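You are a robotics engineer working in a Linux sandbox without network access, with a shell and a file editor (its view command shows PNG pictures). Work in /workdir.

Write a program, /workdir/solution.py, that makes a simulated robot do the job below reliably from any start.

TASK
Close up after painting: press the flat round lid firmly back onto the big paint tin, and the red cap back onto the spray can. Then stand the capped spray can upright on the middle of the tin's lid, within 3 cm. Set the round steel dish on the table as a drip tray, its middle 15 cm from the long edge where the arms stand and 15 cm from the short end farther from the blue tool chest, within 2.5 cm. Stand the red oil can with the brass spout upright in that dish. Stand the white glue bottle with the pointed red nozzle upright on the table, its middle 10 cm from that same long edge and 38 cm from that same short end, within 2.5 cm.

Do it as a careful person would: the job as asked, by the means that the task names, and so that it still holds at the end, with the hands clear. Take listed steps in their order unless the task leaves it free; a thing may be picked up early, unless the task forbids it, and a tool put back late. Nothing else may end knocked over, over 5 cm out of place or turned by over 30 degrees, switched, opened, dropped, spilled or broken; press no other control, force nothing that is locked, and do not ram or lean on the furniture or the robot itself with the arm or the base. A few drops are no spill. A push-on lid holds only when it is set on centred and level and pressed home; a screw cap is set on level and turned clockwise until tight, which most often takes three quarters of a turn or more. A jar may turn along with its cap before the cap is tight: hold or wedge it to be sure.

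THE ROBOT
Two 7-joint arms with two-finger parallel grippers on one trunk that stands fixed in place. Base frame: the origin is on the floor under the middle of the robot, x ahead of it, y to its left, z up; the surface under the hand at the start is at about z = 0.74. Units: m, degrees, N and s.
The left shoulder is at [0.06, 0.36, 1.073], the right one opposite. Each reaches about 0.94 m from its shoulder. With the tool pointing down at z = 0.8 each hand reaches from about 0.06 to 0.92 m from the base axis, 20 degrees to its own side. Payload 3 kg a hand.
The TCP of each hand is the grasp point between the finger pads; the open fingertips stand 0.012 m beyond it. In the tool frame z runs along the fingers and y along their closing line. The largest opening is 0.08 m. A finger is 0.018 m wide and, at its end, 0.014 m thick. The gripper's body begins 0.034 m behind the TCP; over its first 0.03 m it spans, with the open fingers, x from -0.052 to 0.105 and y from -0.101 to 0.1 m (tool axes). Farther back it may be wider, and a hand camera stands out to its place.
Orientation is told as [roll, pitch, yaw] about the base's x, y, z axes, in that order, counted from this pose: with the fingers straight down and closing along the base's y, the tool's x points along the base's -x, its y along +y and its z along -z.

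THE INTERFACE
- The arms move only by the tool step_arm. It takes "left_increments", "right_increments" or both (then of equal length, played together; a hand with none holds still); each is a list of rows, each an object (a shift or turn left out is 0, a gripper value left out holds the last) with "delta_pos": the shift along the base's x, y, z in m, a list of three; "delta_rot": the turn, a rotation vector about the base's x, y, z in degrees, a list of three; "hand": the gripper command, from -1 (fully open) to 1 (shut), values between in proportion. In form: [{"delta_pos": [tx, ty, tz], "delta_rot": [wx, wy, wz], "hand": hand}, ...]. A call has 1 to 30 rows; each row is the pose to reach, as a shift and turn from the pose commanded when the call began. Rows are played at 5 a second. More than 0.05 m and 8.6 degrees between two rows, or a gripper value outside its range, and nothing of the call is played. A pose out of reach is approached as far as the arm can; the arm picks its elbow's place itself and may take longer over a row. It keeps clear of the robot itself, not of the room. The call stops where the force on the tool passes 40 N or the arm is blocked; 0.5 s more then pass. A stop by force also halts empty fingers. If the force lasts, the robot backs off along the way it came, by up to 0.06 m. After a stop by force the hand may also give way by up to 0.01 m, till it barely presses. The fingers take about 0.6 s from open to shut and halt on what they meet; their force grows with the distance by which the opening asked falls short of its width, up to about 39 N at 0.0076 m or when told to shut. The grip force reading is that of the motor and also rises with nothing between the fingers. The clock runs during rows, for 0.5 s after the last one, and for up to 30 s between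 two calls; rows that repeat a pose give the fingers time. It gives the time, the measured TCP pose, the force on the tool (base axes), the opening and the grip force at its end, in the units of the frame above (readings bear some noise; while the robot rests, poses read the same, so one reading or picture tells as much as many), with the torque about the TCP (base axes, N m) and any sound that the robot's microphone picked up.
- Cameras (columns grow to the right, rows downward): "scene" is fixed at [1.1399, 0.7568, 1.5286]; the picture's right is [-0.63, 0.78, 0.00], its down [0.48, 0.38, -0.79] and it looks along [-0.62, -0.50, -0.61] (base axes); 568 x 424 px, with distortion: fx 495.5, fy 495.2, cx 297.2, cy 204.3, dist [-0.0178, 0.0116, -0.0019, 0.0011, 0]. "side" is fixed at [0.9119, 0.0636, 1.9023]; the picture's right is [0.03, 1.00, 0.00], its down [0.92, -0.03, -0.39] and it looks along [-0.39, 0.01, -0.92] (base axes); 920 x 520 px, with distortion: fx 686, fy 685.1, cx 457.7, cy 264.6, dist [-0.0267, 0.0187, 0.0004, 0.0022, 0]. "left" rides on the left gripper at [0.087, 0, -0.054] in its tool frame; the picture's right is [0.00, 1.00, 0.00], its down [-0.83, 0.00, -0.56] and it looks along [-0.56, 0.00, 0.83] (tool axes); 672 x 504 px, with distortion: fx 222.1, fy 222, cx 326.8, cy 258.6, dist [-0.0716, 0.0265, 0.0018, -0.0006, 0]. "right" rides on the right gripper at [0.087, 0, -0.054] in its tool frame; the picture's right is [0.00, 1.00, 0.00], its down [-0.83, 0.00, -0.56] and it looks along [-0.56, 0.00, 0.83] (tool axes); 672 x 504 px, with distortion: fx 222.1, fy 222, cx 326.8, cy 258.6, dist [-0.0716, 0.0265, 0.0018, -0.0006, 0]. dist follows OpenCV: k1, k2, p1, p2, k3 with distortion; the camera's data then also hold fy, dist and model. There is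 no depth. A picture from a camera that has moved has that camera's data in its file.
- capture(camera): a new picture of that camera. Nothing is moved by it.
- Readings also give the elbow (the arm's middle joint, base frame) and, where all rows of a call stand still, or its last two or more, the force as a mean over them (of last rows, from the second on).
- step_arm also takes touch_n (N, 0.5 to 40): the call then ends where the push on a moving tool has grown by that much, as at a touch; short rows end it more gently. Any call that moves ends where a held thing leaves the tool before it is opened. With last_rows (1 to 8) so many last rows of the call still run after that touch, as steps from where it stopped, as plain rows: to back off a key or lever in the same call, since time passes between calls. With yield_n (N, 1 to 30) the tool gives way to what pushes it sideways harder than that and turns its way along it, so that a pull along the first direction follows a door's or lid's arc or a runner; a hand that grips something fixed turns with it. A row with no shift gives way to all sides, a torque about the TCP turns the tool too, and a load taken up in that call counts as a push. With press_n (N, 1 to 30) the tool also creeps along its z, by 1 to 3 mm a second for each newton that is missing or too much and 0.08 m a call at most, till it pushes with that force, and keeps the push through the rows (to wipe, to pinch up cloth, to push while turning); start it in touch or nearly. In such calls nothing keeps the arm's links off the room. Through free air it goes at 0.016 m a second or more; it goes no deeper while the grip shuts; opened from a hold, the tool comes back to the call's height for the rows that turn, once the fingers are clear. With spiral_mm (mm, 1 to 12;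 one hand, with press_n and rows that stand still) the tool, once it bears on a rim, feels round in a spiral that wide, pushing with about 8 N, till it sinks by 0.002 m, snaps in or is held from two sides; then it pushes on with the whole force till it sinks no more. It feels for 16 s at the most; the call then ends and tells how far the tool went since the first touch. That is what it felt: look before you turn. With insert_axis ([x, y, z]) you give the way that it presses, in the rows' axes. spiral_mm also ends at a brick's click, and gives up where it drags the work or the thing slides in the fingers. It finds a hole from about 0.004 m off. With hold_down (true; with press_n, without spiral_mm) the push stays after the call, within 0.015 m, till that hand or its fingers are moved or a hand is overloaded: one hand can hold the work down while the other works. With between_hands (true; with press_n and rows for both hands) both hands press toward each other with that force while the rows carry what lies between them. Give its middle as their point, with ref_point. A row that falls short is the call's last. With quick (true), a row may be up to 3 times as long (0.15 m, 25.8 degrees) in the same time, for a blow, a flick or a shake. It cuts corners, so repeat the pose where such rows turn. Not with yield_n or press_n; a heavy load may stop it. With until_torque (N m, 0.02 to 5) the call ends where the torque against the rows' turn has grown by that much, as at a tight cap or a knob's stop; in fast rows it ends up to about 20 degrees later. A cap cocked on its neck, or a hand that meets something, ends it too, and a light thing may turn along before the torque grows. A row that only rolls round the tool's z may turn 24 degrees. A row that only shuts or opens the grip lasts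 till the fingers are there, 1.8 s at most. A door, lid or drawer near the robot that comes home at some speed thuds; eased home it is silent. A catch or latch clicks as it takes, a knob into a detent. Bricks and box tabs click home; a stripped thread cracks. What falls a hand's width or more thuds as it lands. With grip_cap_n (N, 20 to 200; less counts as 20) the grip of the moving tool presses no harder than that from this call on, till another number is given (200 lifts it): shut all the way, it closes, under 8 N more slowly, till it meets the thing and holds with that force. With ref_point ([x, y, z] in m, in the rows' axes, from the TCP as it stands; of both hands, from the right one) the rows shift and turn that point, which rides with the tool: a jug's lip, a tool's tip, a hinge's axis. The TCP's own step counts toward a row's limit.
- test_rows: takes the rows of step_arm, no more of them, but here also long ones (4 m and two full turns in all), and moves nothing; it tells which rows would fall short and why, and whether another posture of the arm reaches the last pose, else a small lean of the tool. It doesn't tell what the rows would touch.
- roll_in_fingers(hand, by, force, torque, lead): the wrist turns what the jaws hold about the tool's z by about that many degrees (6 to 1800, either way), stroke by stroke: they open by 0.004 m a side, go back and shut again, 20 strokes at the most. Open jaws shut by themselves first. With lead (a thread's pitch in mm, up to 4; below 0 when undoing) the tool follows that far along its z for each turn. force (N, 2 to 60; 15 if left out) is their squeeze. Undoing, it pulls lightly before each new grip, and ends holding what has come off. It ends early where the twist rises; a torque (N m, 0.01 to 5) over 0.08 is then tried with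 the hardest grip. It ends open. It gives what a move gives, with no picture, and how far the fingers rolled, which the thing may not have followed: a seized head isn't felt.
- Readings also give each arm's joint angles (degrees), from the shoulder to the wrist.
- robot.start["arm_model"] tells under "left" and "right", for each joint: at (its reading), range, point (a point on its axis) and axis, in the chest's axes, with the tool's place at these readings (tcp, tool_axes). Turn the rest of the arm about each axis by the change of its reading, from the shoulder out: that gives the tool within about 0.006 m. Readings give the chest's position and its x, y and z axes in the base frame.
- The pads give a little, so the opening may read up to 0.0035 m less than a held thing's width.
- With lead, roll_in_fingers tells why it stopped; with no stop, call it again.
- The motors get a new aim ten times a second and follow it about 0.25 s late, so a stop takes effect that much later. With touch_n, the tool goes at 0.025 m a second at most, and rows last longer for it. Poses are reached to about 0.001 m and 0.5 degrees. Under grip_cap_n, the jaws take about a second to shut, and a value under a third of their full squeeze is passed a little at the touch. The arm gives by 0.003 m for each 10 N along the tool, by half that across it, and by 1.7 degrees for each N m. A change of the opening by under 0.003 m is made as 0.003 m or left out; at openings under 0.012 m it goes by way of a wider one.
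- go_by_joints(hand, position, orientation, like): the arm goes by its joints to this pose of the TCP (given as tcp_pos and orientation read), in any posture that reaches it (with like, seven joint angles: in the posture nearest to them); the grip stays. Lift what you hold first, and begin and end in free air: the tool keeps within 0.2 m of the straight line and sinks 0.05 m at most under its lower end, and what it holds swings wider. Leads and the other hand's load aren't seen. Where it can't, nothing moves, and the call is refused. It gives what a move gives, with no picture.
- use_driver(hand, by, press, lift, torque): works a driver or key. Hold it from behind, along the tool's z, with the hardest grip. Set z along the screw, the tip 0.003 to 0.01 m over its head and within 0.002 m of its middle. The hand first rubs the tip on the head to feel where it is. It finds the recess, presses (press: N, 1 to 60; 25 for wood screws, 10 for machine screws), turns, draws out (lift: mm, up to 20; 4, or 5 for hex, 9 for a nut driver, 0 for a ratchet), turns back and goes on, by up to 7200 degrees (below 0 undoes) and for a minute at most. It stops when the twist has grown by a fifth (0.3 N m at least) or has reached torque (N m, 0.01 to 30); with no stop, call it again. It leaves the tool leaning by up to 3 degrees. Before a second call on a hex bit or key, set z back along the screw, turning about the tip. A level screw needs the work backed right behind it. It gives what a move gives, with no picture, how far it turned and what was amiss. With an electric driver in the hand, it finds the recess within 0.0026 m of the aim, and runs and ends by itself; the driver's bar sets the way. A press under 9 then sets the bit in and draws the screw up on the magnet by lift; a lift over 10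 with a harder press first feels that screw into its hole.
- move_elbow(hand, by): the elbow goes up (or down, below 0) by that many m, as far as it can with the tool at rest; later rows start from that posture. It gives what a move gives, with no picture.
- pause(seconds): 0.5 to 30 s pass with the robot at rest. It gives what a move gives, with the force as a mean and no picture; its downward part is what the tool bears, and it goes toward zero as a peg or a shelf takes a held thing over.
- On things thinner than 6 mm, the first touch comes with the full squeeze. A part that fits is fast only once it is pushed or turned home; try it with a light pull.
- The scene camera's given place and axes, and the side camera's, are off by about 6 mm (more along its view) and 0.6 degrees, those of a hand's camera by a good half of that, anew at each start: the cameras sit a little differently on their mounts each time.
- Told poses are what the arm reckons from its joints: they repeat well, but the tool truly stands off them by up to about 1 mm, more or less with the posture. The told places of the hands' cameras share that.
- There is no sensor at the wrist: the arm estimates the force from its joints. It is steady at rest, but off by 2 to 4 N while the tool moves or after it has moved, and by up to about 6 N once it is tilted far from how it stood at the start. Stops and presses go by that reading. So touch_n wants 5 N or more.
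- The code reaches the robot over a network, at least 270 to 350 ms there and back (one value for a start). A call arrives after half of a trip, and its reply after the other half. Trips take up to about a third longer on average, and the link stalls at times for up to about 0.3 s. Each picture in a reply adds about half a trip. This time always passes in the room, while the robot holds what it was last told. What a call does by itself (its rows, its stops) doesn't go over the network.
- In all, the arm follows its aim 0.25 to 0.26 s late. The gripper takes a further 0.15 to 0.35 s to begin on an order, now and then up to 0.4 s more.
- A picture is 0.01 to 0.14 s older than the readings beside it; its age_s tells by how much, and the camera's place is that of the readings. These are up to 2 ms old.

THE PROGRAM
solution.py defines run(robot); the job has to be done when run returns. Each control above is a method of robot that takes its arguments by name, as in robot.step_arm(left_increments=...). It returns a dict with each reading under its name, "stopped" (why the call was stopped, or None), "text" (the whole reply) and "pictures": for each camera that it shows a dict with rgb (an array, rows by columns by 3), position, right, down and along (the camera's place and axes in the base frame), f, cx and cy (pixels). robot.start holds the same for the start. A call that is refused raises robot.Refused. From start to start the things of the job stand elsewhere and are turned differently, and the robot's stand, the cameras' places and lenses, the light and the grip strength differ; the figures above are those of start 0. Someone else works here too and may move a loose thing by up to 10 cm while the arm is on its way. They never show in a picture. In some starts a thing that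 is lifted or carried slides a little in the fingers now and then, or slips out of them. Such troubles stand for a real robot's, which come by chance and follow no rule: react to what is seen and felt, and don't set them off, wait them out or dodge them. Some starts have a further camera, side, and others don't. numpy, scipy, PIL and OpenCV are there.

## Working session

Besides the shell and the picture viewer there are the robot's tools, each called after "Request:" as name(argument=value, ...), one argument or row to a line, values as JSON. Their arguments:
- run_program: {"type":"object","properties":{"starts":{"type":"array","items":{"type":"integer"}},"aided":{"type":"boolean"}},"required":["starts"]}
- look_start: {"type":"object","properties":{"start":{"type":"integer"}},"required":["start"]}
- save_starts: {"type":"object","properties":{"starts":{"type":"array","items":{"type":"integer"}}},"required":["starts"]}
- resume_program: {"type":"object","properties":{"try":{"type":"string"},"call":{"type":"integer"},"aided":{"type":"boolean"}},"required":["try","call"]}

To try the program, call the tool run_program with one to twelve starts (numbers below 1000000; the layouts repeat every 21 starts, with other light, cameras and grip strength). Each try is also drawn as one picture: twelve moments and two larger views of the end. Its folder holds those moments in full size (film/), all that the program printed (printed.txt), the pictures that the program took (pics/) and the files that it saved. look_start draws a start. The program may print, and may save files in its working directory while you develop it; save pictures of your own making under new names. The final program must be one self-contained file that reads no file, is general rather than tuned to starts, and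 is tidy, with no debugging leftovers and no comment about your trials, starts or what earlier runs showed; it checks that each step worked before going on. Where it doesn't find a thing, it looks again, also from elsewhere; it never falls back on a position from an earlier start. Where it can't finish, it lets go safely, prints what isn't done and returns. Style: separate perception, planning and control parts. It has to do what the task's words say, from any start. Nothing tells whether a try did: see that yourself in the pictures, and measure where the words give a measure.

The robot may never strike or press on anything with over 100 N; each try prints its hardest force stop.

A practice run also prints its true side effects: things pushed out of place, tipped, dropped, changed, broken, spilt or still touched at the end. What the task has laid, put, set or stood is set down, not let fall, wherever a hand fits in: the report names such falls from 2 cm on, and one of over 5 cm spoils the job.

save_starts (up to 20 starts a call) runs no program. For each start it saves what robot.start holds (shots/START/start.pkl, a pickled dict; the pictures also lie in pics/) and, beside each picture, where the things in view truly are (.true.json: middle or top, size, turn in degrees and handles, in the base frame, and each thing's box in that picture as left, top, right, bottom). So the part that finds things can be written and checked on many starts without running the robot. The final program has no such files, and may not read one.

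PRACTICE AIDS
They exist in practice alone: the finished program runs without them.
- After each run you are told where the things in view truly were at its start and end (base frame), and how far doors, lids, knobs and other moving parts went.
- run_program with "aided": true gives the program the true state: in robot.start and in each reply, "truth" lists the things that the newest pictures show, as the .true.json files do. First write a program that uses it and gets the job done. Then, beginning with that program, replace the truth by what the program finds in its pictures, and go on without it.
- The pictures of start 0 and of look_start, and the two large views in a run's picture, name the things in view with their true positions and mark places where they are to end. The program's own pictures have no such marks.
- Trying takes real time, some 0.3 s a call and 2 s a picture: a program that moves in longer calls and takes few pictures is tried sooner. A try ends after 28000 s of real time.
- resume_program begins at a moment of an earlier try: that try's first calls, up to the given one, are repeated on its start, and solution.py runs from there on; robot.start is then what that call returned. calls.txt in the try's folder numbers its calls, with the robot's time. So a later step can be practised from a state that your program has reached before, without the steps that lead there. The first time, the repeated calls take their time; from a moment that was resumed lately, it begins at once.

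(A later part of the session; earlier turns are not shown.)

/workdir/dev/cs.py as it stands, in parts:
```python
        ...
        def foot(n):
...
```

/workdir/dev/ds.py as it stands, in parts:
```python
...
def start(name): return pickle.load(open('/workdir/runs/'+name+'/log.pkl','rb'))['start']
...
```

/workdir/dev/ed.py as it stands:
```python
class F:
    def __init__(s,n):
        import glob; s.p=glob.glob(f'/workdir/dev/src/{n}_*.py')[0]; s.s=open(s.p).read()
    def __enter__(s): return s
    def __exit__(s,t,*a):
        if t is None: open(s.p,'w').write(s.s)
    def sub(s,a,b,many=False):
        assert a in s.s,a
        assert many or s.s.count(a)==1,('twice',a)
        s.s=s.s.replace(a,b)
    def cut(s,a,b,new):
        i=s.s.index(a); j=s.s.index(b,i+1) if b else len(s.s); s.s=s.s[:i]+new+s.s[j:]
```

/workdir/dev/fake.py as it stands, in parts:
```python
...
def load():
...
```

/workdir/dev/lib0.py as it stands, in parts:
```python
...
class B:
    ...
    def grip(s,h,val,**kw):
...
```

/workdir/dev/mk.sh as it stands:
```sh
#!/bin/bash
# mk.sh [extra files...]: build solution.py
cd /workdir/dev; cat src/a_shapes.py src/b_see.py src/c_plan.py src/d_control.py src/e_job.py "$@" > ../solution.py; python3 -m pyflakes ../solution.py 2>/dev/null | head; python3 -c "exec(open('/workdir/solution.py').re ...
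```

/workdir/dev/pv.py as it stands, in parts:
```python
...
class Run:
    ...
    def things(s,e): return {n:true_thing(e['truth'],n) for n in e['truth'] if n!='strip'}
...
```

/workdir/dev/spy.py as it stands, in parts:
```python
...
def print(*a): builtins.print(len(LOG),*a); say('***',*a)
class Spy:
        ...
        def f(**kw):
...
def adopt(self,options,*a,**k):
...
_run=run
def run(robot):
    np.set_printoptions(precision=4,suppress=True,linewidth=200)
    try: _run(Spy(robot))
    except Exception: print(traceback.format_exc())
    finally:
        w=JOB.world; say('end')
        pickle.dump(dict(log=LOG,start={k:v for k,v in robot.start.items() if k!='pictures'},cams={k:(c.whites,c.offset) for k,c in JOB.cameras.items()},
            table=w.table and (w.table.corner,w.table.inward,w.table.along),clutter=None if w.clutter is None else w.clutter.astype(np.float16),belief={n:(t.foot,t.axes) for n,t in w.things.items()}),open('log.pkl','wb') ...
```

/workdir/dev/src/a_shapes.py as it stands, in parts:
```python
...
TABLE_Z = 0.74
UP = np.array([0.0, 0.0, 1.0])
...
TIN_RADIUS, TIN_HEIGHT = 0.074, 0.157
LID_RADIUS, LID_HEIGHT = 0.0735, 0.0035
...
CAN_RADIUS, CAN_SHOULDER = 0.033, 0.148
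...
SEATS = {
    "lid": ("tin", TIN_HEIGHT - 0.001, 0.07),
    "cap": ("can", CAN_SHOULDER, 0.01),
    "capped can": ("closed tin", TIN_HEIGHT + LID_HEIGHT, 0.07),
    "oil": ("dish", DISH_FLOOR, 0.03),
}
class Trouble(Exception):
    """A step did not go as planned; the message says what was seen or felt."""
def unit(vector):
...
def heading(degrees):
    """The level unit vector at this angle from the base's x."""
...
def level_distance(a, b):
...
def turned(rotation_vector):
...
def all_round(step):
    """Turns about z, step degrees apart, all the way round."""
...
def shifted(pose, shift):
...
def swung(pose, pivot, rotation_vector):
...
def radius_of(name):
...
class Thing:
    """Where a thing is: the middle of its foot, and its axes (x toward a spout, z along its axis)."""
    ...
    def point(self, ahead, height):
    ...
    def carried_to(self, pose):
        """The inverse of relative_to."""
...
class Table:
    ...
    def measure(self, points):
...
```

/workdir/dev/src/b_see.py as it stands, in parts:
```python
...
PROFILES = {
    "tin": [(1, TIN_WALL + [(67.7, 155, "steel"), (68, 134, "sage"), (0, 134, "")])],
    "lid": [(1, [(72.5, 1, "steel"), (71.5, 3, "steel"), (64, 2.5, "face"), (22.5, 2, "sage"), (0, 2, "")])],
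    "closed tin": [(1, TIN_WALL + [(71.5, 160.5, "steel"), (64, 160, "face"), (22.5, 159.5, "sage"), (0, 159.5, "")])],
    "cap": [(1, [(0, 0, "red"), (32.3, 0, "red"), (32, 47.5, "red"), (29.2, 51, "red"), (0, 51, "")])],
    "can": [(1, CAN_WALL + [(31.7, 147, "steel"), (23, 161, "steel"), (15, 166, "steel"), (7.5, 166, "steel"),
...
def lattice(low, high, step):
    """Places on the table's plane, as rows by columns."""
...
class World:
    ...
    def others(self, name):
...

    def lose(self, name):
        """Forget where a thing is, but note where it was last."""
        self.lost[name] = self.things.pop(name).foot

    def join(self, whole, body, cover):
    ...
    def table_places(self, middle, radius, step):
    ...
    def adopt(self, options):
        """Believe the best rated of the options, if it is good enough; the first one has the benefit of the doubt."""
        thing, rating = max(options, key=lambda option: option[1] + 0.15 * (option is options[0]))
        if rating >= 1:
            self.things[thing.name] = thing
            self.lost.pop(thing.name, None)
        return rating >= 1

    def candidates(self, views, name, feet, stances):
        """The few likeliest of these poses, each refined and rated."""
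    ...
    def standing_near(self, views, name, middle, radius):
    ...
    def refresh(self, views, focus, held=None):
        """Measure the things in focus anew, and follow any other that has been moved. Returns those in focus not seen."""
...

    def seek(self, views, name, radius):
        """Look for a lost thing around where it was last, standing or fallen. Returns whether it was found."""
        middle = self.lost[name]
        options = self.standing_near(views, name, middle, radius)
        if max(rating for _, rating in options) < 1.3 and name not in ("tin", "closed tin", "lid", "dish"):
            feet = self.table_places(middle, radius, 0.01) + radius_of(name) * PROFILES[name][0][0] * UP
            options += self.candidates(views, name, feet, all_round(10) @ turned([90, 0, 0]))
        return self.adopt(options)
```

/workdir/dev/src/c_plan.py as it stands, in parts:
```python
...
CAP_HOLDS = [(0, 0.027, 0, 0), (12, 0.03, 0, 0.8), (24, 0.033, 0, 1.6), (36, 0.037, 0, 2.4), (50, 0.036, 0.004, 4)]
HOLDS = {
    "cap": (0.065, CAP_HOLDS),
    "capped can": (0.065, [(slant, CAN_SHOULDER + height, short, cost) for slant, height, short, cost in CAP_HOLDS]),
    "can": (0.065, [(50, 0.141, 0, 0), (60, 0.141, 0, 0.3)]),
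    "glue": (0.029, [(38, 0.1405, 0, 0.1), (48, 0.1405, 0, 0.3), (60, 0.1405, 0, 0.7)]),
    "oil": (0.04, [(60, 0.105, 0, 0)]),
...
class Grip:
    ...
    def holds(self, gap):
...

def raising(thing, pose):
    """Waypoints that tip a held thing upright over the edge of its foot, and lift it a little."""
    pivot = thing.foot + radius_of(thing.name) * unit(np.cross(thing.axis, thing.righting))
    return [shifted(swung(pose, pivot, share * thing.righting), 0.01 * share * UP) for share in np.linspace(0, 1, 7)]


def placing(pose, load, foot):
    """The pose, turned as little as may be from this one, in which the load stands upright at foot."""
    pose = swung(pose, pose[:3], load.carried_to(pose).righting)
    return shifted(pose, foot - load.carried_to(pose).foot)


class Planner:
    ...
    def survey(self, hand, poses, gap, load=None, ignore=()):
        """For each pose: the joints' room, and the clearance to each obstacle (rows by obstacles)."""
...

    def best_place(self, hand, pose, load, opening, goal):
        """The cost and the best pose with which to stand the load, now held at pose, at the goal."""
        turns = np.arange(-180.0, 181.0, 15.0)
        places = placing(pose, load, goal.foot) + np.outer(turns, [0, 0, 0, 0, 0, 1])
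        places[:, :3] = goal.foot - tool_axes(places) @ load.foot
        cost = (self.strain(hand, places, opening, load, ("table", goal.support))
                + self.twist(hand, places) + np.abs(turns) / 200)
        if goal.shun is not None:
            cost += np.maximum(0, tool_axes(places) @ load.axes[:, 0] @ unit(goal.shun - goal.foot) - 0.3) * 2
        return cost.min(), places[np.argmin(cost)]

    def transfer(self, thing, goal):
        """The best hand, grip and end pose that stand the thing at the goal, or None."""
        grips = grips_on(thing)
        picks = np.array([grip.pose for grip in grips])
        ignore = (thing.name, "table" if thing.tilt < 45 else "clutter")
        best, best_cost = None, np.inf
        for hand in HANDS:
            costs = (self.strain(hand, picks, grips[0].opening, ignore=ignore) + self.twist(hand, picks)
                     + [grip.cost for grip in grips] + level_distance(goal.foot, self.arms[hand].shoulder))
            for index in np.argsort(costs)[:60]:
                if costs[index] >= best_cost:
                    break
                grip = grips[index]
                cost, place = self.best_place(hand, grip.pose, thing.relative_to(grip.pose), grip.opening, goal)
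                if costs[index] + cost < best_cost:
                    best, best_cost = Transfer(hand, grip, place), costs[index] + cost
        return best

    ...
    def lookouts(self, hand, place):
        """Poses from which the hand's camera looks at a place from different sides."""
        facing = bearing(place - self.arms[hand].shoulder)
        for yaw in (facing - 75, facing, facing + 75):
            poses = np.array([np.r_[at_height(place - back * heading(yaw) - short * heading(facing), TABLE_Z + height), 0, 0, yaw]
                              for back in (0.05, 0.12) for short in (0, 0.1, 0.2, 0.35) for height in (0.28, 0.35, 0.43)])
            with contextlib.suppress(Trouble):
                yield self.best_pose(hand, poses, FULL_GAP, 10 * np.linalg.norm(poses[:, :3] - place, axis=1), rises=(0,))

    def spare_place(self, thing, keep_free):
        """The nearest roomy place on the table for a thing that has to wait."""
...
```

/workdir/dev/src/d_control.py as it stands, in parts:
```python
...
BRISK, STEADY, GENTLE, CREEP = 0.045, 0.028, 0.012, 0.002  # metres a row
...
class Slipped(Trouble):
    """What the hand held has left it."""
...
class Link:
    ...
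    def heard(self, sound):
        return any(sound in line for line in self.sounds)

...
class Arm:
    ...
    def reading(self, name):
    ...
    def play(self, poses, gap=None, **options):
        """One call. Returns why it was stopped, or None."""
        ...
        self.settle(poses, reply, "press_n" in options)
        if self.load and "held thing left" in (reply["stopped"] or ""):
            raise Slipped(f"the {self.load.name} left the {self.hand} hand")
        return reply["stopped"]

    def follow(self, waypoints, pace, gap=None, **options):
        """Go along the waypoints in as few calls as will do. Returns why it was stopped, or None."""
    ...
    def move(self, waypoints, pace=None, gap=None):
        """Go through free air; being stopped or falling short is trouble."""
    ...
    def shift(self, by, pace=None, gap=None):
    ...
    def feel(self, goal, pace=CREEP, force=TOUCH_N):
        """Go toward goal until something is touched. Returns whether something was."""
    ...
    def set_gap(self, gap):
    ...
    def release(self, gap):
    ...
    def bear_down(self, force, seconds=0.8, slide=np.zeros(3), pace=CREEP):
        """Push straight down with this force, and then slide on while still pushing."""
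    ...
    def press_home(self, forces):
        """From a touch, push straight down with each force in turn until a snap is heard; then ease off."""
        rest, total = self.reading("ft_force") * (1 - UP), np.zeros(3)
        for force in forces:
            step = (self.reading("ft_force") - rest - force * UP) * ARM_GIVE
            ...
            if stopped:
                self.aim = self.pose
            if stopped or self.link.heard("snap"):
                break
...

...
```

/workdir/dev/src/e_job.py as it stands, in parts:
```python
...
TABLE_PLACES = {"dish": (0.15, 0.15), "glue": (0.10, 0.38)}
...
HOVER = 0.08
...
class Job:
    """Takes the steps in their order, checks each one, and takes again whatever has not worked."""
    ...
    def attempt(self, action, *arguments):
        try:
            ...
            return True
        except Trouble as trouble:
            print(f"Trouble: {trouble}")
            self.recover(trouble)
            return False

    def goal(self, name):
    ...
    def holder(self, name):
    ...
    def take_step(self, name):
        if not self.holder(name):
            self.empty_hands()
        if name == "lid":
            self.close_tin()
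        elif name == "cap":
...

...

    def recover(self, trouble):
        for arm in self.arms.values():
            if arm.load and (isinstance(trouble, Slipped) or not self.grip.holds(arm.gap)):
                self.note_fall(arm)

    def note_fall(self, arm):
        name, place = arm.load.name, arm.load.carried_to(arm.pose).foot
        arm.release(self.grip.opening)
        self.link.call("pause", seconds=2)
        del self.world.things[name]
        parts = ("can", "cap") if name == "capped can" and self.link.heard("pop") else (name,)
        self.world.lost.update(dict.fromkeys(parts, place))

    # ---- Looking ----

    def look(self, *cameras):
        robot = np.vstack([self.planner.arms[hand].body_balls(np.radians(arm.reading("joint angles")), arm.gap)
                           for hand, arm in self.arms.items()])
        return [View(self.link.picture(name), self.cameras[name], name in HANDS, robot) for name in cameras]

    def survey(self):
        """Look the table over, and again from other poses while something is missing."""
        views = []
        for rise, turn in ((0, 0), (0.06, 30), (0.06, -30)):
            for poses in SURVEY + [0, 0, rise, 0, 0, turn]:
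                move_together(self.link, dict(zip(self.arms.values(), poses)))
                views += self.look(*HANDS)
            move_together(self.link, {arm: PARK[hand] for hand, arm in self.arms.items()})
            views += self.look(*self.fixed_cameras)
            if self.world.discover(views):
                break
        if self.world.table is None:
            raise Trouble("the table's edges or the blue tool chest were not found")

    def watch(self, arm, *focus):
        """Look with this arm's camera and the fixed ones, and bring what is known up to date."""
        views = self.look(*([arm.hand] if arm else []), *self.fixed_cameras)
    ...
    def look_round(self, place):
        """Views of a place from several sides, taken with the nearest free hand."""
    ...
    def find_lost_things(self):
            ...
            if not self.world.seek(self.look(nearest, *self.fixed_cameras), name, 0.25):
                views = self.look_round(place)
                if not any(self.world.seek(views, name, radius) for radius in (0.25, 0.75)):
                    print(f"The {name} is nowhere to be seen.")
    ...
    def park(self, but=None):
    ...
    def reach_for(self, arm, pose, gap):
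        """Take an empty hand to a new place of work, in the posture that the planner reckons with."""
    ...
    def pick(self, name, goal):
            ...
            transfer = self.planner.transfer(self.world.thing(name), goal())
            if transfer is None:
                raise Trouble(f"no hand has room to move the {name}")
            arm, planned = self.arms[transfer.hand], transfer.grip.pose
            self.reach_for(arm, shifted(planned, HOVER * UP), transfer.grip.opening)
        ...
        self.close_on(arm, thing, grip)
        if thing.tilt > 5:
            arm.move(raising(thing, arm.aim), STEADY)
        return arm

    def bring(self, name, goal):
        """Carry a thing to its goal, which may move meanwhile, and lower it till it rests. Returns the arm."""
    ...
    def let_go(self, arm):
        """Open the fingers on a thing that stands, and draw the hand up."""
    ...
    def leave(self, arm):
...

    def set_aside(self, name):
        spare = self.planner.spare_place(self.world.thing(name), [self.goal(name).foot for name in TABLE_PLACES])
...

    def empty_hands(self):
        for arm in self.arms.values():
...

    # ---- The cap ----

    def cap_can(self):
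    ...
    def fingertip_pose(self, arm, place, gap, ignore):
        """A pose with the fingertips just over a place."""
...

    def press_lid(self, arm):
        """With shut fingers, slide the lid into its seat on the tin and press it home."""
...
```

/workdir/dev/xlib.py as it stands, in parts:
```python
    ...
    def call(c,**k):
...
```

Request:
resume_program(
  try="016_start41",
  call=67,
  aided=true,
)

```text
start 41: the program ran to its end; ended at 168 s after 12 calls; force stops 0; side effects: none; picture: runs/022_start41/film.png
truly, at the start (base frame, m): paint tin middle [0.728, 0.386, 0.818], turned -13.0 degrees; spray can middle [0.653, 0.181, 0.829], turned 18.0 degrees; lid middle [0.54, 0.34, 0.742], turned -90.0 degrees; steel parts dish middle [0.552, -0.326, 0.761], turned -131.0 degrees; table front strip top [0.56, 0.17, 0.74], turned -90.0 degrees; oil can middle [0.62, -0.036, 0.833], turned 167.0 degrees; parts dish top [0.552, -0.326, 0.754], turned -131.0 degrees; glue bottle middle [0.894, 0.266, 0.827], turned -141.0 degrees; lid middle [0.55, 0.18, 0.766], turned -90.0 degrees; red test probe middle [0.791, -0.138, 0.773], turned 155.0 degrees; wall switch middle [0.787, -0.121, 0.756], turned -98.0 degrees; red test lead middle [0.82, -0.137, 0.765]
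truly, at the end (base frame, m): paint tin middle [0.728, 0.386, 0.818], turned -13.0 degrees; spray can middle [0.653, 0.181, 0.829], turned 18.0 degrees; lid middle [0.727, 0.388, 0.897], turned -114.0 degrees; steel parts dish middle [0.552, -0.326, 0.761], turned -131.0 degrees; table front strip top [0.56, 0.17, 0.74], turned -90.0 degrees; oil can middle [0.62, -0.036, 0.833], turned 167.0 degrees; parts dish top [0.552, -0.326, 0.754], turned -131.0 degrees; glue bottle middle [0.894, 0.266, 0.827], turned -141.0 degrees; multimeter dial middle [0.886, 0.56, 0.779], turned to -60.0 degrees (shut -60.0, open 60.0); multimeter middle [0.9, 0.56, 0.757], turned -90.0 degrees; lid middle [0.55, 0.18, 0.766], turned -90.0 degrees; nine-volt battery middle [0.9, 0.7, 0.764], turned -76.0 degrees; 10 A cartridge fuse middle [1.03, 0.47, 0.745], turned -68.0 degrees; 3 mm hex key middle [0.867, 0.091, 0.757], turned -74.0 degrees; 6 mm hex key middle [0.878, 0.1, 0.752], turned -74.0 degrees; 2.5 mm hex key middle [0.867, 0.085, 0.757], turned -74.0 degrees
truly, parts that move: multimeter dial turns from -60 (shut) to 60 (open) degrees: -60 at the start, -60 to -60 on the way, -60 at the end
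   [0.725, 0.389, 0.897] [0.892, 0.902]
step press=8 [0.6842, 0.4297, 0.9124] [0.2, -1.4, 7.6]  [0.725, 0.389, 0.897] [0.893, 0.901] -114.0
   [0.725, 0.389, 0.897] [0.893, 0.901]
step press=8 [0.688, 0.4273, 0.9103] [-2.1, 1.6, 6.7]  heard: snap [0.727, 0.388, 0.897] [0.895, 0.899] -114.0
   [0.727, 0.388, 0.897] [0.895, 0.898]
   [0.727, 0.388, 0.897] [0.895, 0.898]
```

```bash
cd /workdir/dev && cat > /tmp/p2.py <<'EOF'
import sys; sys.path.insert(0,'/workdir/dev')
from ed import F
with F('d') as f:
    f.sub('''        rest, total = self.reading("ft_force") * (1 - UP), np.zeros(3)
''','''        rest, total, snaps = self.reading("ft_force") * (1 - UP), np.zeros(3), self.link.heard("snap")
''')
    f.sub('if stopped or self.link.heard("snap"):','if stopped or self.link.heard("snap") > snaps:')
    f.sub('''        return any(sound in line for line in self.sounds)''','''        return sum(sound in line for line in self.sounds)''')
    f.sub('''        if self.load and "held thing left" in (reply["stopped"] or ""):
            raise Slipped(f"the {self.load.name} left the {self.hand} hand")
''','''        if self.load and "held thing left" in (reply["stopped"] or ""):
            raise Slipped(f"the {self.load.name} left the {self.hand} hand")
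        if self.load and self.link.heard("pop"):
            raise Trouble("a cap was heard to pop off")
''')
with F('c') as f:
    f.cut('def raising(','def placing(','')
    f.sub('''for slant, height, short, cost in CAP_HOLDS]),
    "can": (0.065, [(50, 0.141, 0, 0), (60, 0.141, 0, 0.3)]),''','''for slant, height, short, cost in CAP_HOLDS]
                   + [SIDE_HOLD]),
    "can": (0.065, [(50, 0.141, 0, 0), (60, 0.141, 0, 0.3), SIDE_HOLD]),''')
    f.sub('HOLDS = {\n','SIDE_HOLD = (90, 0.13, 0.006, 5)\nHOLDS = {\n')
    f.sub('''    def transfer(self, thing, goal):
''','''    def in_the_way(self, thing, goal):
        """A thing without which this one could be stood at the goal, and that can itself be moved; or None."""
        for other in self.world.others(thing.name):
            if other.name in (*HOLDS, "dish") and other.name != goal.support and self.transfer(thing, goal, (other.name,)):
                return other
        return None

    def transfer(self, thing, goal, ignore=()):
''')
    f.sub('''        ignore = (thing.name, "table" if thing.tilt < 45 else "clutter")
''','''        close_by = (*ignore, thing.name, "table" if thing.tilt < 45 else "clutter")
''')
    f.sub('grips[0].opening, ignore=ignore)','grips[0].opening, ignore=close_by)')
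    f.sub('grip.opening, goal)\n                if costs','grip.opening, goal, ignore)\n                if costs')
    f.sub('def best_place(self, hand, pose, load, opening, goal):','def best_place(self, hand, pose, load, opening, goal, ignore=()):')
    f.sub('opening, load, ("table", goal.support))','opening, load, (*ignore, "table", goal.support))')
with F('b') as f:
    f.cut('    def seek(','\n\n\n','''    def fallen_near(self, views, name, middle, radius):
        """Candidates that lie on the table or sit askew on their support."""
        feet = self.table_places(middle, radius, 0.01) + radius_of(name) * PROFILES[name][0][0] * UP
        options = self.candidates(views, name, feet, all_round(10) @ turned([90, 0, 0]))
        if name in ("cap", "oil") and SEATS[name][0] in self.things:
            around = lattice([-0.06] * 2, [0.06] * 2, 0.006).reshape(-1, 3) * (1 - UP)
            for tilt in (12, 24, 38):
                feet = self.seat(name) + around + radius_of(name) * np.sin(np.radians(tilt)) * UP
                options += self.candidates(views, name, feet, all_round(30) @ turned([tilt, 0, 0]))
        return options

    def seek(self, views, name, radius):
        """Look for a lost thing around where it was last, standing or fallen. Returns whether it was found."""
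        options = self.standing_near(views, name, self.lost[name], radius)
        if name not in ("tin", "closed tin", "lid", "dish"):
            options += self.fallen_near(views, name, self.lost[name], radius)
        return self.adopt(options)''')
with F('e') as f:
    f.sub('''        if thing.tilt > 5:
            arm.move(raising(thing, arm.aim), STEADY)
''','')
    f.cut('    def recover(','    # ---- Looking','''    def recover(self, trouble):
        """Bring what is known about the hands' loads up to date after trouble."""
        if self.link.heard("pop"):
            self.note_pop()
        for arm in self.arms.values():
            if arm.load and (isinstance(trouble, Slipped) or not self.grip.holds(arm.gap)):
                self.note_fall(arm)
        if isinstance(trouble, Hindered):
            self.empty_hands()
            self.park()

    def note_fall(self, arm):
        self.world.things[arm.load.name] = arm.load.carried_to(arm.pose)
        self.world.lose(arm.load.name)
        arm.release(self.grip.opening)
        arm.shift(0.05 * UP)
        self.link.call("pause", seconds=2)
        if self.link.heard("pop"):
            self.note_pop()

    def note_pop(self):
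        """The cap has come off the can; a hand that held them may still hold one of the two."""
        self.link.sounds.clear()
        arm = self.holder("capped can")
        if arm:
            self.world.things["capped can"] = arm.load.carried_to(arm.pose)
        if "capped can" in self.world.things:
            self.world.lose("capped can")
        if "capped can" in self.world.lost:
            self.world.lost.update(dict.fromkeys(("can", "cap"), self.world.lost.pop("capped can")))
        if arm:
            name, height = ("cap", CAN_SHOULDER) if np.linalg.norm(arm.load.foot) > CAN_SHOULDER else ("can", 0)
            arm.load = Thing(name, arm.load.point(0, height), arm.load.axes)
            self.world.believe(arm.load.carried_to(arm.pose))

''')
    f.sub('''                views = self.look_round(place)
''','''                self.empty_hands()
                views = self.look_round(place)
''')
    f.sub('''            if transfer is None:
                raise''','''            if transfer is None:
                self.make_room(name, goal())
                raise''')
    f.cut('    def set_aside(','    def empty_hands','''    def spare_goal(self, name, *keep_free):
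        keep_free = [*keep_free, *self.world.lost.values(), *(self.goal(name).foot for name in TABLE_PLACES)]
        return self.planner.spare_place(self.world.thing(name), keep_free)

    def set_aside(self, name):
        spare = self.spare_goal(name)
        self.leave(self.bring(name, lambda: spare))

    def make_room(self, name, goal):
        """Move a thing that can't be taken to its goal to a roomier place, or else what is in its way."""
        thing = self.world.thing(name)
        for mover in filter(None, (self.planner.in_the_way(thing, goal), thing)):
            spare = self.spare_goal(mover.name, goal.foot, mover.foot)
            if self.planner.transfer(mover, spare):
                return self.leave(self.bring(mover.name, lambda: spare))

''')
    f.cut('    def press_lid(','def run(','''    def seat_lid(self, arm):
        """With shut fingers, slide the lid into its seat on the tin. Returns the pose over its middle."""
        for _ in range(6):
            seat = self.world.seat("lid")
            pose = self.fingertip_pose(arm, seat + LID_HEIGHT * UP, 0, ("lid", "tin"))
            self.reach_for(arm, shifted(pose, 0.07 * UP), 0)
            self.watch(arm, "lid")
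            slide = (seat - self.world.thing("lid").foot) * (1 - UP)
            if level_distance(seat, self.world.seat("lid")) > 0:
                continue
            if np.linalg.norm(slide) > TIN_RADIUS:
                raise Trouble("the lid is not on the tin")
            if np.linalg.norm(slide) < 0.0027 or self.link.heard("snap"):
                break
            inside_rim = shifted(pose, -0.063 * unit(slide))
            arm.move([shifted(inside_rim, 0.02 * UP), inside_rim])
            arm.feel(shifted(inside_rim, -0.02 * UP))
            arm.bear_down(8, 0.6, slide + 0.002 * unit(slide))
            self.world.things["lid"] = Thing("lid", seat)
            arm.shift(0.015 * UP)
        return pose

    def press_lid(self, arm):
        pose = self.seat_lid(arm)
        arm.move(pose)
        arm.feel(shifted(pose, -0.02 * UP))
        arm.press_home((15, 25, 30, 33, 35, 37))
        arm.shift(HOVER * UP)
        if not self.link.heard("snap"):
            self.world.refresh(self.look_round(pose[:3]), ("tin", "lid"))
            raise Trouble("the lid did not snap home")
        self.world.join("closed tin", "tin", "lid")


''')
    f.sub('''            self.recover(trouble)
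''','''            with contextlib.suppress(Trouble):
                self.recover(trouble)
''')
    f.sub('''    # ---- The cap ----
''','''    def give_up(self):
        """Set down whatever is still held, if need be on what is right below it, and take the hands clear."""
        with contextlib.suppress(Trouble):
            self.empty_hands()
        for arm in self.arms.values():
            with contextlib.suppress(Trouble):
                if arm.load and arm.feel(shifted(arm.aim, (TABLE_Z - 0.02 - arm.load.carried_to(arm.aim).foot[2]) * UP), 0.005):
                    self.let_go(arm)
        with contextlib.suppress(Trouble):
            self.park()

    # ---- The cap ----
''')
    f.sub('''    except Trouble as trouble:
        print(f"Trouble: {trouble}")
    for name''','''    except Trouble as trouble:
        print(f"Trouble: {trouble}")
    job.give_up()
    for name''')
with F('b') as f:
    f.sub('''    def lose(self, name):
''','''    def believe(self, thing):
        self.things[thing.name] = thing
        self.lost.pop(thing.name, None)

    def lose(self, name):
''')
    f.sub('''            self.things[thing.name] = thing
            self.lost.pop(thing.name, None)
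        return rating''','''            self.believe(thing)
        return rating''')
EOF
python3 /tmp/p2.py
cat > drop.py <<'EOF'


# ---------------- harness: knock things over on purpose
_pick=Job.pick; DROP={}
def pick(self,name,goal):
    arm=_pick(self,name,goal)
    if not DROP:
        rng=np.random.default_rng(int(self.link.robot.start['pictures']['scene']['rgb'].sum())); DROP['rng']=rng
        DROP['names']=list(DROP_NAMES(rng))
    if name in DROP['names']:
        DROP['names'].remove(name); rng=DROP['rng']
        arm.shift((0.09 if name=='cap' else 0.05)*UP)
        for _ in range(200):
            way=rng.uniform(0,360); ang={'cap':65,'oil':55}.get(name,32)
            pose=swung(arm.aim,arm.aim[:3],ang*heading(way)); t=arm.load.carried_to(pose)
            room,clear=self.planner.survey(arm.hand,np.array([pose,(pose+arm.aim)/2]),0.08,arm.load)
            lie=np.array([t.foot+k*unit(t.axis*(1-UP)) for k in np.linspace(0,0.06 if name=='cap' else 0.2,5)])
            if room.min()>5 and clear.min()>0.01 and np.minimum(*self.world.table.measure(lie)).min()>0.04: break
        arm.move(pose); print('DROP',name,round(way))
        arm.set_gap(0.08); raise Slipped('dropped on purpose')
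    return arm
Job.pick=pick
def DROP_NAMES(rng): return [('capped can',),('cap','glue'),('capped can','glue'),('oil',)][rng.integers(4)]
EOF
./mk.sh spy.py drop.py
```

```text
1863 ../solution.py
```

Request:
run_program(
  starts=[0,1,2,3,4,5,6,7],
  aided=true,
)

```text
start 0: the program ran to its end; ended at 550 s after 247 calls; force stops 0; side effects: glue bottle tipped; spray paint/cap on the floor; picture: runs/023_start0/film.png
truly, at the start (base frame, m): paint tin middle [0.678, 0.395, 0.818], turned -28.0 degrees; spray can middle [0.437, -0.067, 0.829], turned 138.0 degrees; lid middle [0.49, 0.34, 0.742], turned -90.0 degrees; steel parts dish middle [0.587, -0.3, 0.761], turned -78.0 degrees; table front strip top [0.51, 0.17, 0.74], turned -90.0 degrees; oil can middle [0.584, -0.021, 0.833], turned -123.0 degrees; parts dish top [0.587, -0.3, 0.754], turned -78.0 degrees; glue bottle middle [0.699, 0.244, 0.827], turned -103.0 degrees; red test probe middle [0.741, -0.138, 0.773], turned 155.0 degrees; wall switch middle [0.737, -0.121, 0.756], turned -98.0 degrees; lid middle [0.5, 0.18, 0.766], turned -90.0 degrees; red test lead middle [0.77, -0.137, 0.765]; red lead plug middle [0.756, -0.172, 0.744], turned 146.0 degrees; black test lead middle [0.764, -0.133, 0.747]; spare lead with a bare end middle [0.806, -0.119, 0.767]
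truly, at the end (base frame, m): paint tin middle [0.678, 0.395, 0.818], turned -28.0 degrees; spray can middle [0.454, 0.428, 0.829], turned 121.0 degrees; lid middle [0.68, 0.394, 0.897], turned -114.0 degrees; steel parts dish middle [0.532, -0.258, 0.761], turned -77.0 degrees; table front strip top [0.51, 0.17, 0.74], turned -90.0 degrees; oil can middle [0.557, -0.247, 0.847], turned -153.0 degrees; parts dish top [0.532, -0.258, 0.754], turned -77.0 degrees; glue bottle middle [0.48, -0.121, 0.761], turned 175.0 degrees
truly, parts that move: multimeter dial turns from -60 (shut) to 60 (open) degrees: -60 at the start, -60 to -60 on the way, -60 at the end; wall switch toggle turns from -26 (shut) to 26 (open) degrees: -26 at the start, -26 to -26 on the way, -26 at the end
88 DROP cap 257
89 Trouble: dropped on purpose
111 The cap is nowhere to be seen.
111 Trouble: there is no cap in sight
111 Trouble: there is no cap in sight
111 Trouble: there is no cap in sight
111 Trouble: there is no cap in sight
111 Trouble: there is no cap in sight
111 Trouble: there is no capped can in sight
111 Trouble: there is no capped can in sight
111 Trouble: there is no capped can in sight
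111 Trouble: there is no capped can in sight
111 Trouble: there is no capped can in sight
111 Trouble: there is no capped can in sight
172 Trouble: no hand has room to move the glue
184 DROP glue 236
185 Trouble: dropped on purpose
201 Trouble: the can left the right hand
225 Trouble: no hand has room to move the glue
234 Trouble: the glue left the right hand
240 Trouble: no hand has room to move the glue
247 Not done: press the cap onto the spray can.
247 Not done: stand the capped spray can on the tin's lid.
247 Not done: stand the glue bottle in its place.

start 1: the program ran to its end; ended at 467 s after 338 calls; force stops 1, the hardest at 40 N; side effects: none; picture: runs/023_start1/film.png
truly, at the start (base frame, m): paint tin middle [0.861, 0.369, 0.818], turned 1.0 degrees; spray can middle [0.489, 0.023, 0.829], turned 27.0 degrees; lid middle [0.54, 0.34, 0.742], turned -90.0 degrees; steel parts dish middle [0.641, -0.198, 0.761], turned 89.0 degrees; table front strip top [0.56, 0.17, 0.74], turned -90.0 degrees; oil can middle [0.713, 0.039, 0.833], turned 164.0 degrees; parts dish top [0.641, -0.198, 0.754], turned 89.0 degrees; glue bottle middle [0.853, 0.179, 0.827], turned -119.0 degrees; red test probe middle [0.791, -0.138, 0.773], turned 155.0 degrees; wall switch middle [0.787, -0.121, 0.756], turned -98.0 degrees; red test lead middle [0.82, -0.137, 0.765]; red lead plug middle [0.806, -0.172, 0.744], turned 146.0 degrees; black test lead middle [0.814, -0.133, 0.747]; lid middle [0.55, 0.18, 0.766], turned -90.0 degrees; spare lead with a bare end middle [0.856, -0.119, 0.767]; black lead plug middle [0.87, -0.111, 0.744], turned 80.0 degrees
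truly, at the end (base frame, m): paint tin middle [0.861, 0.369, 0.818], turned 1.0 degrees; spray can middle [0.489, 0.023, 0.829], turned 27.0 degrees; lid middle [0.861, 0.369, 0.899], turned -110.0 degrees; steel parts dish middle [0.641, -0.198, 0.761], turned 89.0 degrees; table front strip top [0.56, 0.17, 0.74], turned -90.0 degrees; oil can middle [0.713, 0.039, 0.833], turned 164.0 degrees; parts dish top [0.641, -0.198, 0.754], turned 89.0 degrees; glue bottle middle [0.853, 0.179, 0.827], turned -119.0 degrees
truly, parts that move: wall switch toggle turns from -26 (shut) to 26 (open) degrees: -26 at the start, -26 to -26 on the way, -26 at the end; multimeter dial turns from -60 (shut) to 60 (open) degrees: -60 at the start, -60 to -60 on the way, -60 at the end
 did not come to rest at the height of its place
110 Trouble: the cap did not come to rest at the height of its place
117 Trouble: the cap did not come to rest at the height of its place
124 Trouble: the cap did not come to rest at the height of its place
131 Trouble: the cap did not come to rest at the height of its place
138 Trouble: the cap did not come to rest at the height of its place
145 Trouble: the cap did not come to rest at the height of its place
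152 Trouble: the cap did not come to rest at the height of its place
159 Trouble: the cap did not come to rest at the height of its place
166 Trouble: the cap did not come to rest at the height of its place
173 Trouble: the cap did not come to rest at the height of its place
180 Trouble: the cap did not come to rest at the height of its place
187 Trouble: the cap did not come to rest at the height of its place
194 Trouble: the cap did not come to rest at the height of its place
201 Trouble: the cap did not come to rest at the height of its place
208 Trouble: the cap did not come to rest at the height of its place
215 Trouble: the cap did not come to rest at the height of its place
222 Trouble: the cap did not come to rest at the height of its place
229 Trouble: the cap did not come to rest at the height of its place
236 Trouble: the cap did not come to rest at the height of its place
243 Trouble: the cap did not come to rest at the height of its place
250 Trouble: the cap did not come to rest at the height of its place
257 Trouble: the cap did not come to rest at the height of its place
264 Trouble: the cap did not come to rest at the height of its place
271 Trouble: the cap did not come to rest at the height of its place
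278 Trouble: the cap did not come to rest at the height of its place
285 Trouble: the cap did not come to rest at the height of its place
292 Trouble: the cap did not come to rest at the height of its place
299 Trouble: the cap did not come to rest at the height of its place
306 Trouble: the cap did not come to rest at the height of its place
313 Trouble: the cap did not come to rest at the height of its place
320 Trouble: the cap did not come to rest at the height of its place
327 Trouble: the cap did not come to rest at the height of its place
338 Not done: press the cap onto the spray can.
338 Not done: stand the capped spray can on the tin's lid.
338 Not done: set the dish in its place.
338 Not done: stand the oil can in the dish.
338 Not done: stand the glue bottle in its place.

start 2: the program ran to its end; ended at 508 s after 256 calls; force stops 0; side effects: none; picture: runs/023_start2/film.png
truly, at the start (base frame, m): paint tin middle [0.775, 0.408, 0.818], turned 99.0 degrees; spray can middle [0.591, 0.098, 0.829], turned -162.0 degrees; lid middle [0.54, 0.39, 0.742], turned -90.0 degrees; steel parts dish middle [0.61, -0.262, 0.761], turned 86.0 degrees; table front strip top [0.56, 0.22, 0.74], turned -90.0 degrees; oil can middle [0.513, -0.005, 0.833], turned -176.0 degrees; parts dish top [0.61, -0.262, 0.754], turned 86.0 degrees; glue bottle middle [0.788, 0.267, 0.827], turned 94.0 degrees; lid middle [0.55, 0.23, 0.766], turned -90.0 degrees; red test probe middle [0.791, -0.088, 0.773], turned 155.0 degrees; red test lead middle [0.82, -0.087, 0.765]; wall switch middle [0.787, -0.071, 0.756], turned -98.0 degrees; spare lead with a bare end middle [0.856, -0.069, 0.767]; black test lead middle [0.814, -0.083, 0.747];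 red lead plug middle [0.806, -0.122, 0.744], turned 146.0 degrees
truly, at the end (base frame, m): paint tin middle [0.775, 0.408, 0.818], turned 99.0 degrees; spray can middle [0.774, 0.409, 0.99], turned 180.0 degrees; lid middle [0.775, 0.408, 0.899], turned -113.0 degrees; steel parts dish middle [0.584, -0.205, 0.761], turned 92.0 degrees; table front strip top [0.56, 0.22, 0.74], turned -90.0 degrees; oil can middle [0.612, -0.204, 0.847], turned -177.0 degrees; parts dish top [0.584, -0.205, 0.754], turned 92.0 degrees; glue bottle middle [0.531, 0.024, 0.827], turned 87.0 degrees
truly, parts that move: wall switch toggle turns from -26 (shut) to 26 (open) degrees: -26 at the start, -26 to -26 on the way, -26 at the end; multimeter dial turns from -60 (shut) to 60 (open) degrees: -60 at the start, -60 to -60 on the way, -60 at the end
108 DROP capped can 57
109 Trouble: dropped on purpose
135 Trouble: no hand has room to move the capped can
207 DROP glue 195
208 Trouble: dropped on purpose

start 3: the program ran to its end; ended at 456 s after 208 calls; force stops 0; side effects: none; picture: runs/023_start3/film.png
truly, at the start (base frame, m): paint tin middle [0.755, 0.416, 0.818], turned -157.0 degrees; spray can middle [0.597, -0.052, 0.829], turned 42.0 degrees; lid middle [0.54, 0.39, 0.742], turned -90.0 degrees; steel parts dish middle [0.635, -0.275, 0.761], turned -165.0 degrees; table front strip top [0.56, 0.22, 0.74], turned -90.0 degrees; oil can middle [0.66, 0.07, 0.833], turned 0.0 degrees; parts dish top [0.635, -0.275, 0.754], turned -165.0 degrees; glue bottle middle [0.758, 0.193, 0.827], turned -35.0 degrees; lid middle [0.55, 0.23, 0.766], turned -90.0 degrees; red test probe middle [0.791, -0.088, 0.773], turned 155.0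 degrees; wall switch middle [0.787, -0.071, 0.756], turned -98.0 degrees; red test lead middle [0.82, -0.087, 0.765]; red lead plug middle [0.806, -0.122, 0.744], turned 146.0 degrees; black test lead middle [0.814, -0.083, 0.747]; spare lead with a bare end middle [0.856, -0.069, 0.767]
truly, at the end (base frame, m): paint tin middle [0.755, 0.416, 0.818], turned -157.0 degrees; spray can middle [0.759, 0.415, 0.99], turned 72.0 degrees; lid middle [0.755, 0.416, 0.899], turned -113.0 degrees; steel parts dish middle [0.582, -0.207, 0.761], turned -165.0 degrees; table front strip top [0.56, 0.22, 0.74], turned -90.0 degrees; oil can middle [0.552, -0.214, 0.847], turned 11.0 degrees; parts dish top [0.582, -0.207, 0.754], turned -165.0 degrees; glue bottle middle [0.531, 0.022, 0.827], turned -47.0 degrees
truly, parts that move: wall switch toggle turns from -26 (shut) to 26 (open) degrees: -26 at the start, -26 to -26 on the way, -26 at the end; multimeter dial turns from -60 (shut) to 60 (open) degrees: -60 at the start, -60 to -60 on the way, -60 at the end
142 DROP oil 208
143 Trouble: dropped on purpose
178 Trouble: the glue left the left hand

start 4: the program ran to its end; ended at 406 s after 194 calls; force stops 0; side effects: none; picture: runs/023_start4/film.png
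truly, at the start (base frame, m): paint tin middle [0.801, 0.343, 0.818], turned -16.0 degrees; spray can middle [0.489, 0.106, 0.829], turned -125.0 degrees; lid middle [0.54, 0.39, 0.742], turned -90.0 degrees; steel parts dish middle [0.516, -0.108, 0.761], turned 22.0 degrees; table front strip top [0.56, 0.22, 0.74], turned -90.0 degrees; oil can middle [0.66, 0.07, 0.833], turned 0.0 degrees; parts dish top [0.516, -0.108, 0.754], turned 22.0 degrees; glue bottle middle [0.769, 0.167, 0.827], turned -134.0 degrees; red test probe middle [0.791, -0.087, 0.773], turned 155.0 degrees; wall switch middle [0.787, -0.071, 0.756], turned -98.0 degrees; red test lead middle [0.82, -0.086, 0.765]; black test lead middle [0.814, -0.083, 0.747]; red lead plug middle [0.806, -0.122, 0.744], turned 146.0 degrees; spare lead with a bare end middle [0.856, -0.069, 0.767]; black lead plug middle [0.87, -0.061, 0.744], turned 80.0 degrees
truly, at the end (base frame, m): paint tin middle [0.801, 0.343, 0.818], turned -16.0 degrees; spray can middle [0.802, 0.343, 0.99], turned -125.0 degrees; lid middle [0.801, 0.343, 0.899], turned -124.0 degrees; steel parts dish middle [0.581, -0.205, 0.761], turned 20.0 degrees; table front strip top [0.56, 0.22, 0.74], turned -90.0 degrees; oil can middle [0.554, -0.214, 0.847], turned 15.0 degrees; parts dish top [0.581, -0.205, 0.754], turned 20.0 degrees; glue bottle middle [0.53, 0.026, 0.827], turned -96.0 degrees
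truly, parts that move: wall switch toggle turns from -26 (shut) to 26 (open) degrees: -26 at the start, -26 to -26 on the way, -26 at the end; multimeter dial turns from -60 (shut) to 60 (open) degrees: -60 at the start, -60 to -60 on the way, -60 at the end
144 DROP oil 231
145 Trouble: dropped on purpose

start 5: the program ran to its end; ended at 448 s after 218 calls; force stops 0; side effects: none; picture: runs/023_start5/film.png
truly, at the start (base frame, m): paint tin middle [0.807, 0.334, 0.818], turned -74.0 degrees; spray can middle [0.43, -0.092, 0.829], turned 71.0 degrees; lid middle [0.49, 0.34, 0.742], turned -90.0 degrees; steel parts dish middle [0.605, -0.338, 0.761], turned -110.0 degrees; table front strip top [0.51, 0.17, 0.74], turned -90.0 degrees; oil can middle [0.595, -0.036, 0.833], turned -92.0 degrees; parts dish top [0.605, -0.338, 0.754], turned -110.0 degrees; glue bottle middle [0.689, 0.009, 0.827], turned 134.0 degrees; red test probe middle [0.741, -0.138, 0.773], turned 155.0 degrees; wall switch middle [0.737, -0.121, 0.756], turned -98.0 degrees; red test lead middle [0.77, -0.137, 0.765]; red lead plug middle [0.756, -0.172, 0.744], turned 146.0 degrees; black test lead middle [0.764, -0.133, 0.747]; spare lead with a bare end middle [0.806, -0.119, 0.767]
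truly, at the end (base frame, m): paint tin middle [0.807, 0.334, 0.818], turned -74.0 degrees; spray can middle [0.811, 0.332, 0.99], turned 63.0 degrees; lid middle [0.807, 0.334, 0.899], turned -127.0 degrees; steel parts dish middle [0.533, -0.257, 0.761], turned -108.0 degrees; table front strip top [0.51, 0.17, 0.74], turned -90.0 degrees; oil can middle [0.556, -0.243, 0.847], turned -151.0 degrees; parts dish top [0.533, -0.257, 0.754], turned -108.0 degrees; glue bottle middle [0.483, -0.028, 0.827], turned 164.0 degrees
truly, parts that move: multimeter dial turns from -60 (shut) to 60 (open) degrees: -60 at the start, -60 to -60 on the way, -60 at the end; wall switch toggle turns from -26 (shut) to 26 (open) degrees: -26 at the start, -26 to -26 on the way, -26 at the end; chrome tape hook slides from 0 (shut) to 950 (open) mm: -0 at the start, -0 to -0 on the way, -0 at the end
106 DROP capped can 3
107 Trouble: dropped on purpose
134 Trouble: no hand has room to move the capped can

start 6: the program ran to its end; ended at 599 s after 287 calls; force stops 1, the hardest at 40 N; side effects: glue bottle tipped; glue bottle was dropped, not set down; picture: runs/023_start6/film.png
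truly, at the start (base frame, m): paint tin middle [0.735, 0.397, 0.818], turned 69.0 degrees; spray can middle [0.459, 0.072, 0.829], turned -123.0 degrees; lid middle [0.49, 0.34, 0.742], turned -90.0 degrees; steel parts dish middle [0.568, -0.32, 0.761], turned -47.0 degrees; table front strip top [0.51, 0.17, 0.74], turned -90.0 degrees; oil can middle [0.483, -0.057, 0.833], turned 165.0 degrees; parts dish top [0.568, -0.32, 0.754], turned -47.0 degrees; glue bottle middle [0.893, 0.276, 0.827], turned 129.0 degrees; lid middle [0.5, 0.18, 0.766], turned -90.0 degrees
truly, at the end (base frame, m): paint tin middle [0.735, 0.397, 0.818], turned 69.0 degrees; spray can middle [0.459, 0.072, 0.829], turned -123.0 degrees; lid middle [0.734, 0.4, 0.897], turned -114.0 degrees; steel parts dish middle [0.533, -0.257, 0.761], turned -51.0 degrees; table front strip top [0.51, 0.17, 0.74], turned -90.0 degrees; oil can middle [0.559, -0.265, 0.847], turned 166.0 degrees; parts dish top [0.533, -0.257, 0.754], turned -51.0 degrees; glue bottle middle [0.918, 0.213, 0.761], turned 134.0 degrees
truly, parts that move: multimeter dial turns from -60 (shut) to 60 (open) degrees: -60 at the start, -60 to -60 on the way, -60 at the end; wall switch toggle turns from -26 (shut) to 26 (open) degrees: -26 at the start, -26 to -26 on the way, -26 at the end; socket case lid turns from 0 (shut) to 165 (open) degrees: -0 at the start, -0 to -0 on the way, -0 at the end
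90 DROP cap 120
91 Trouble: dropped on purpose
117 Trouble: no hand has room to move the cap
121 Trouble: not where it was: the cap
153 Trouble: the cap did not come to rest at the height of its place
160 Trouble: the cap did not come to rest at the height of its place
167 Trouble: the cap did not come to rest at the height of its place
178 Trouble: there is no capped can in sight
178 Trouble: there is no capped can in sight
178 Trouble: there is no capped can in sight
178 Trouble: there is no capped can in sight
178 Trouble: there is no capped can in sight
178 Trouble: there is no capped can in sight
229 DROP glue 305
230 Trouble: dropped on purpose
241 Trouble: not where it was: the glue
253 Trouble: the hand met something on its way down to the glue
262 Trouble: the hand met something on its way down to the glue
271 Trouble: the hand met something on its way down to the glue
280 Trouble: the hand met something on its way down to the glue
287 Not done: press the cap onto the spray can.
287 Not done: stand the capped spray can on the tin's lid.
287 Not done: stand the glue bottle in its place.

start 7: the program ran to its end; ended at 387 s after 179 calls; force stops 0; side effects: oil can was dropped, not set down; oil can was let fall 5 cm into its place; picture: runs/023_start7/film.png
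truly, at the start (base frame, m): paint tin middle [0.898, 0.3, 0.818], turned 152.0 degrees; spray can middle [0.63, -0.138, 0.829], turned -55.0 degrees; lid middle [0.59, 0.34, 0.742], turned -90.0 degrees; steel parts dish middle [0.572, -0.331, 0.761], turned 12.0 degrees; table front strip top [0.61, 0.17, 0.74], turned -90.0 degrees; oil can middle [0.71, 0.02, 0.833], turned 0.0 degrees; parts dish top [0.572, -0.331, 0.754], turned 12.0 degrees; glue bottle middle [0.772, 0.15, 0.827], turned -8.0 degrees; lid middle [0.6, 0.18, 0.766], turned -90.0 degrees; red test probe middle [0.841, -0.138, 0.773], turned 155.0 degrees; wall switch middle [0.837, -0.121, 0.756], turned -98.0 degrees; red test lead middle [0.87, -0.137, 0.765]; red lead plug middle [0.856, -0.172, 0.744], turned 146.0 degrees; black test lead middle [0.864, -0.133, 0.747]
truly, at the end (base frame, m): paint tin middle [0.898, 0.3, 0.818], turned 152.0 degrees; spray can middle [0.901, 0.3, 0.99], turned -39.0 degrees; lid middle [0.898, 0.3, 0.899], turned -121.0 degrees; steel parts dish middle [0.632, -0.259, 0.761], turned 15.0 degrees; table front strip top [0.61, 0.17, 0.74], turned -90.0 degrees; oil can middle [0.812, -0.007, 0.833], turned 1.0 degrees; parts dish top [0.632, -0.259, 0.754], turned 15.0 degrees; glue bottle middle [0.583, -0.03, 0.827], turned -7.0 degrees
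truly, parts that move: wall switch toggle turns from -26 (shut) to 26 (open) degrees: -26 at the start, -26 to -26 on the way, -26 at the end; multimeter dial turns from -60 (shut) to 60 (open) degrees: -60 at the start, -60 to -60 on the way, -60 at the end
144 DROP oil 262
145 Trouble: dropped on purpose
151 Trouble: no hand has room to move the oil
151 Trouble: no hand has room to move the oil
151 Trouble: no hand has room to move the oil
151 Trouble: no hand has room to move the oil
151 Trouble: no hand has room to move the oil
179 Not done: stand the oil can in the dish.
```

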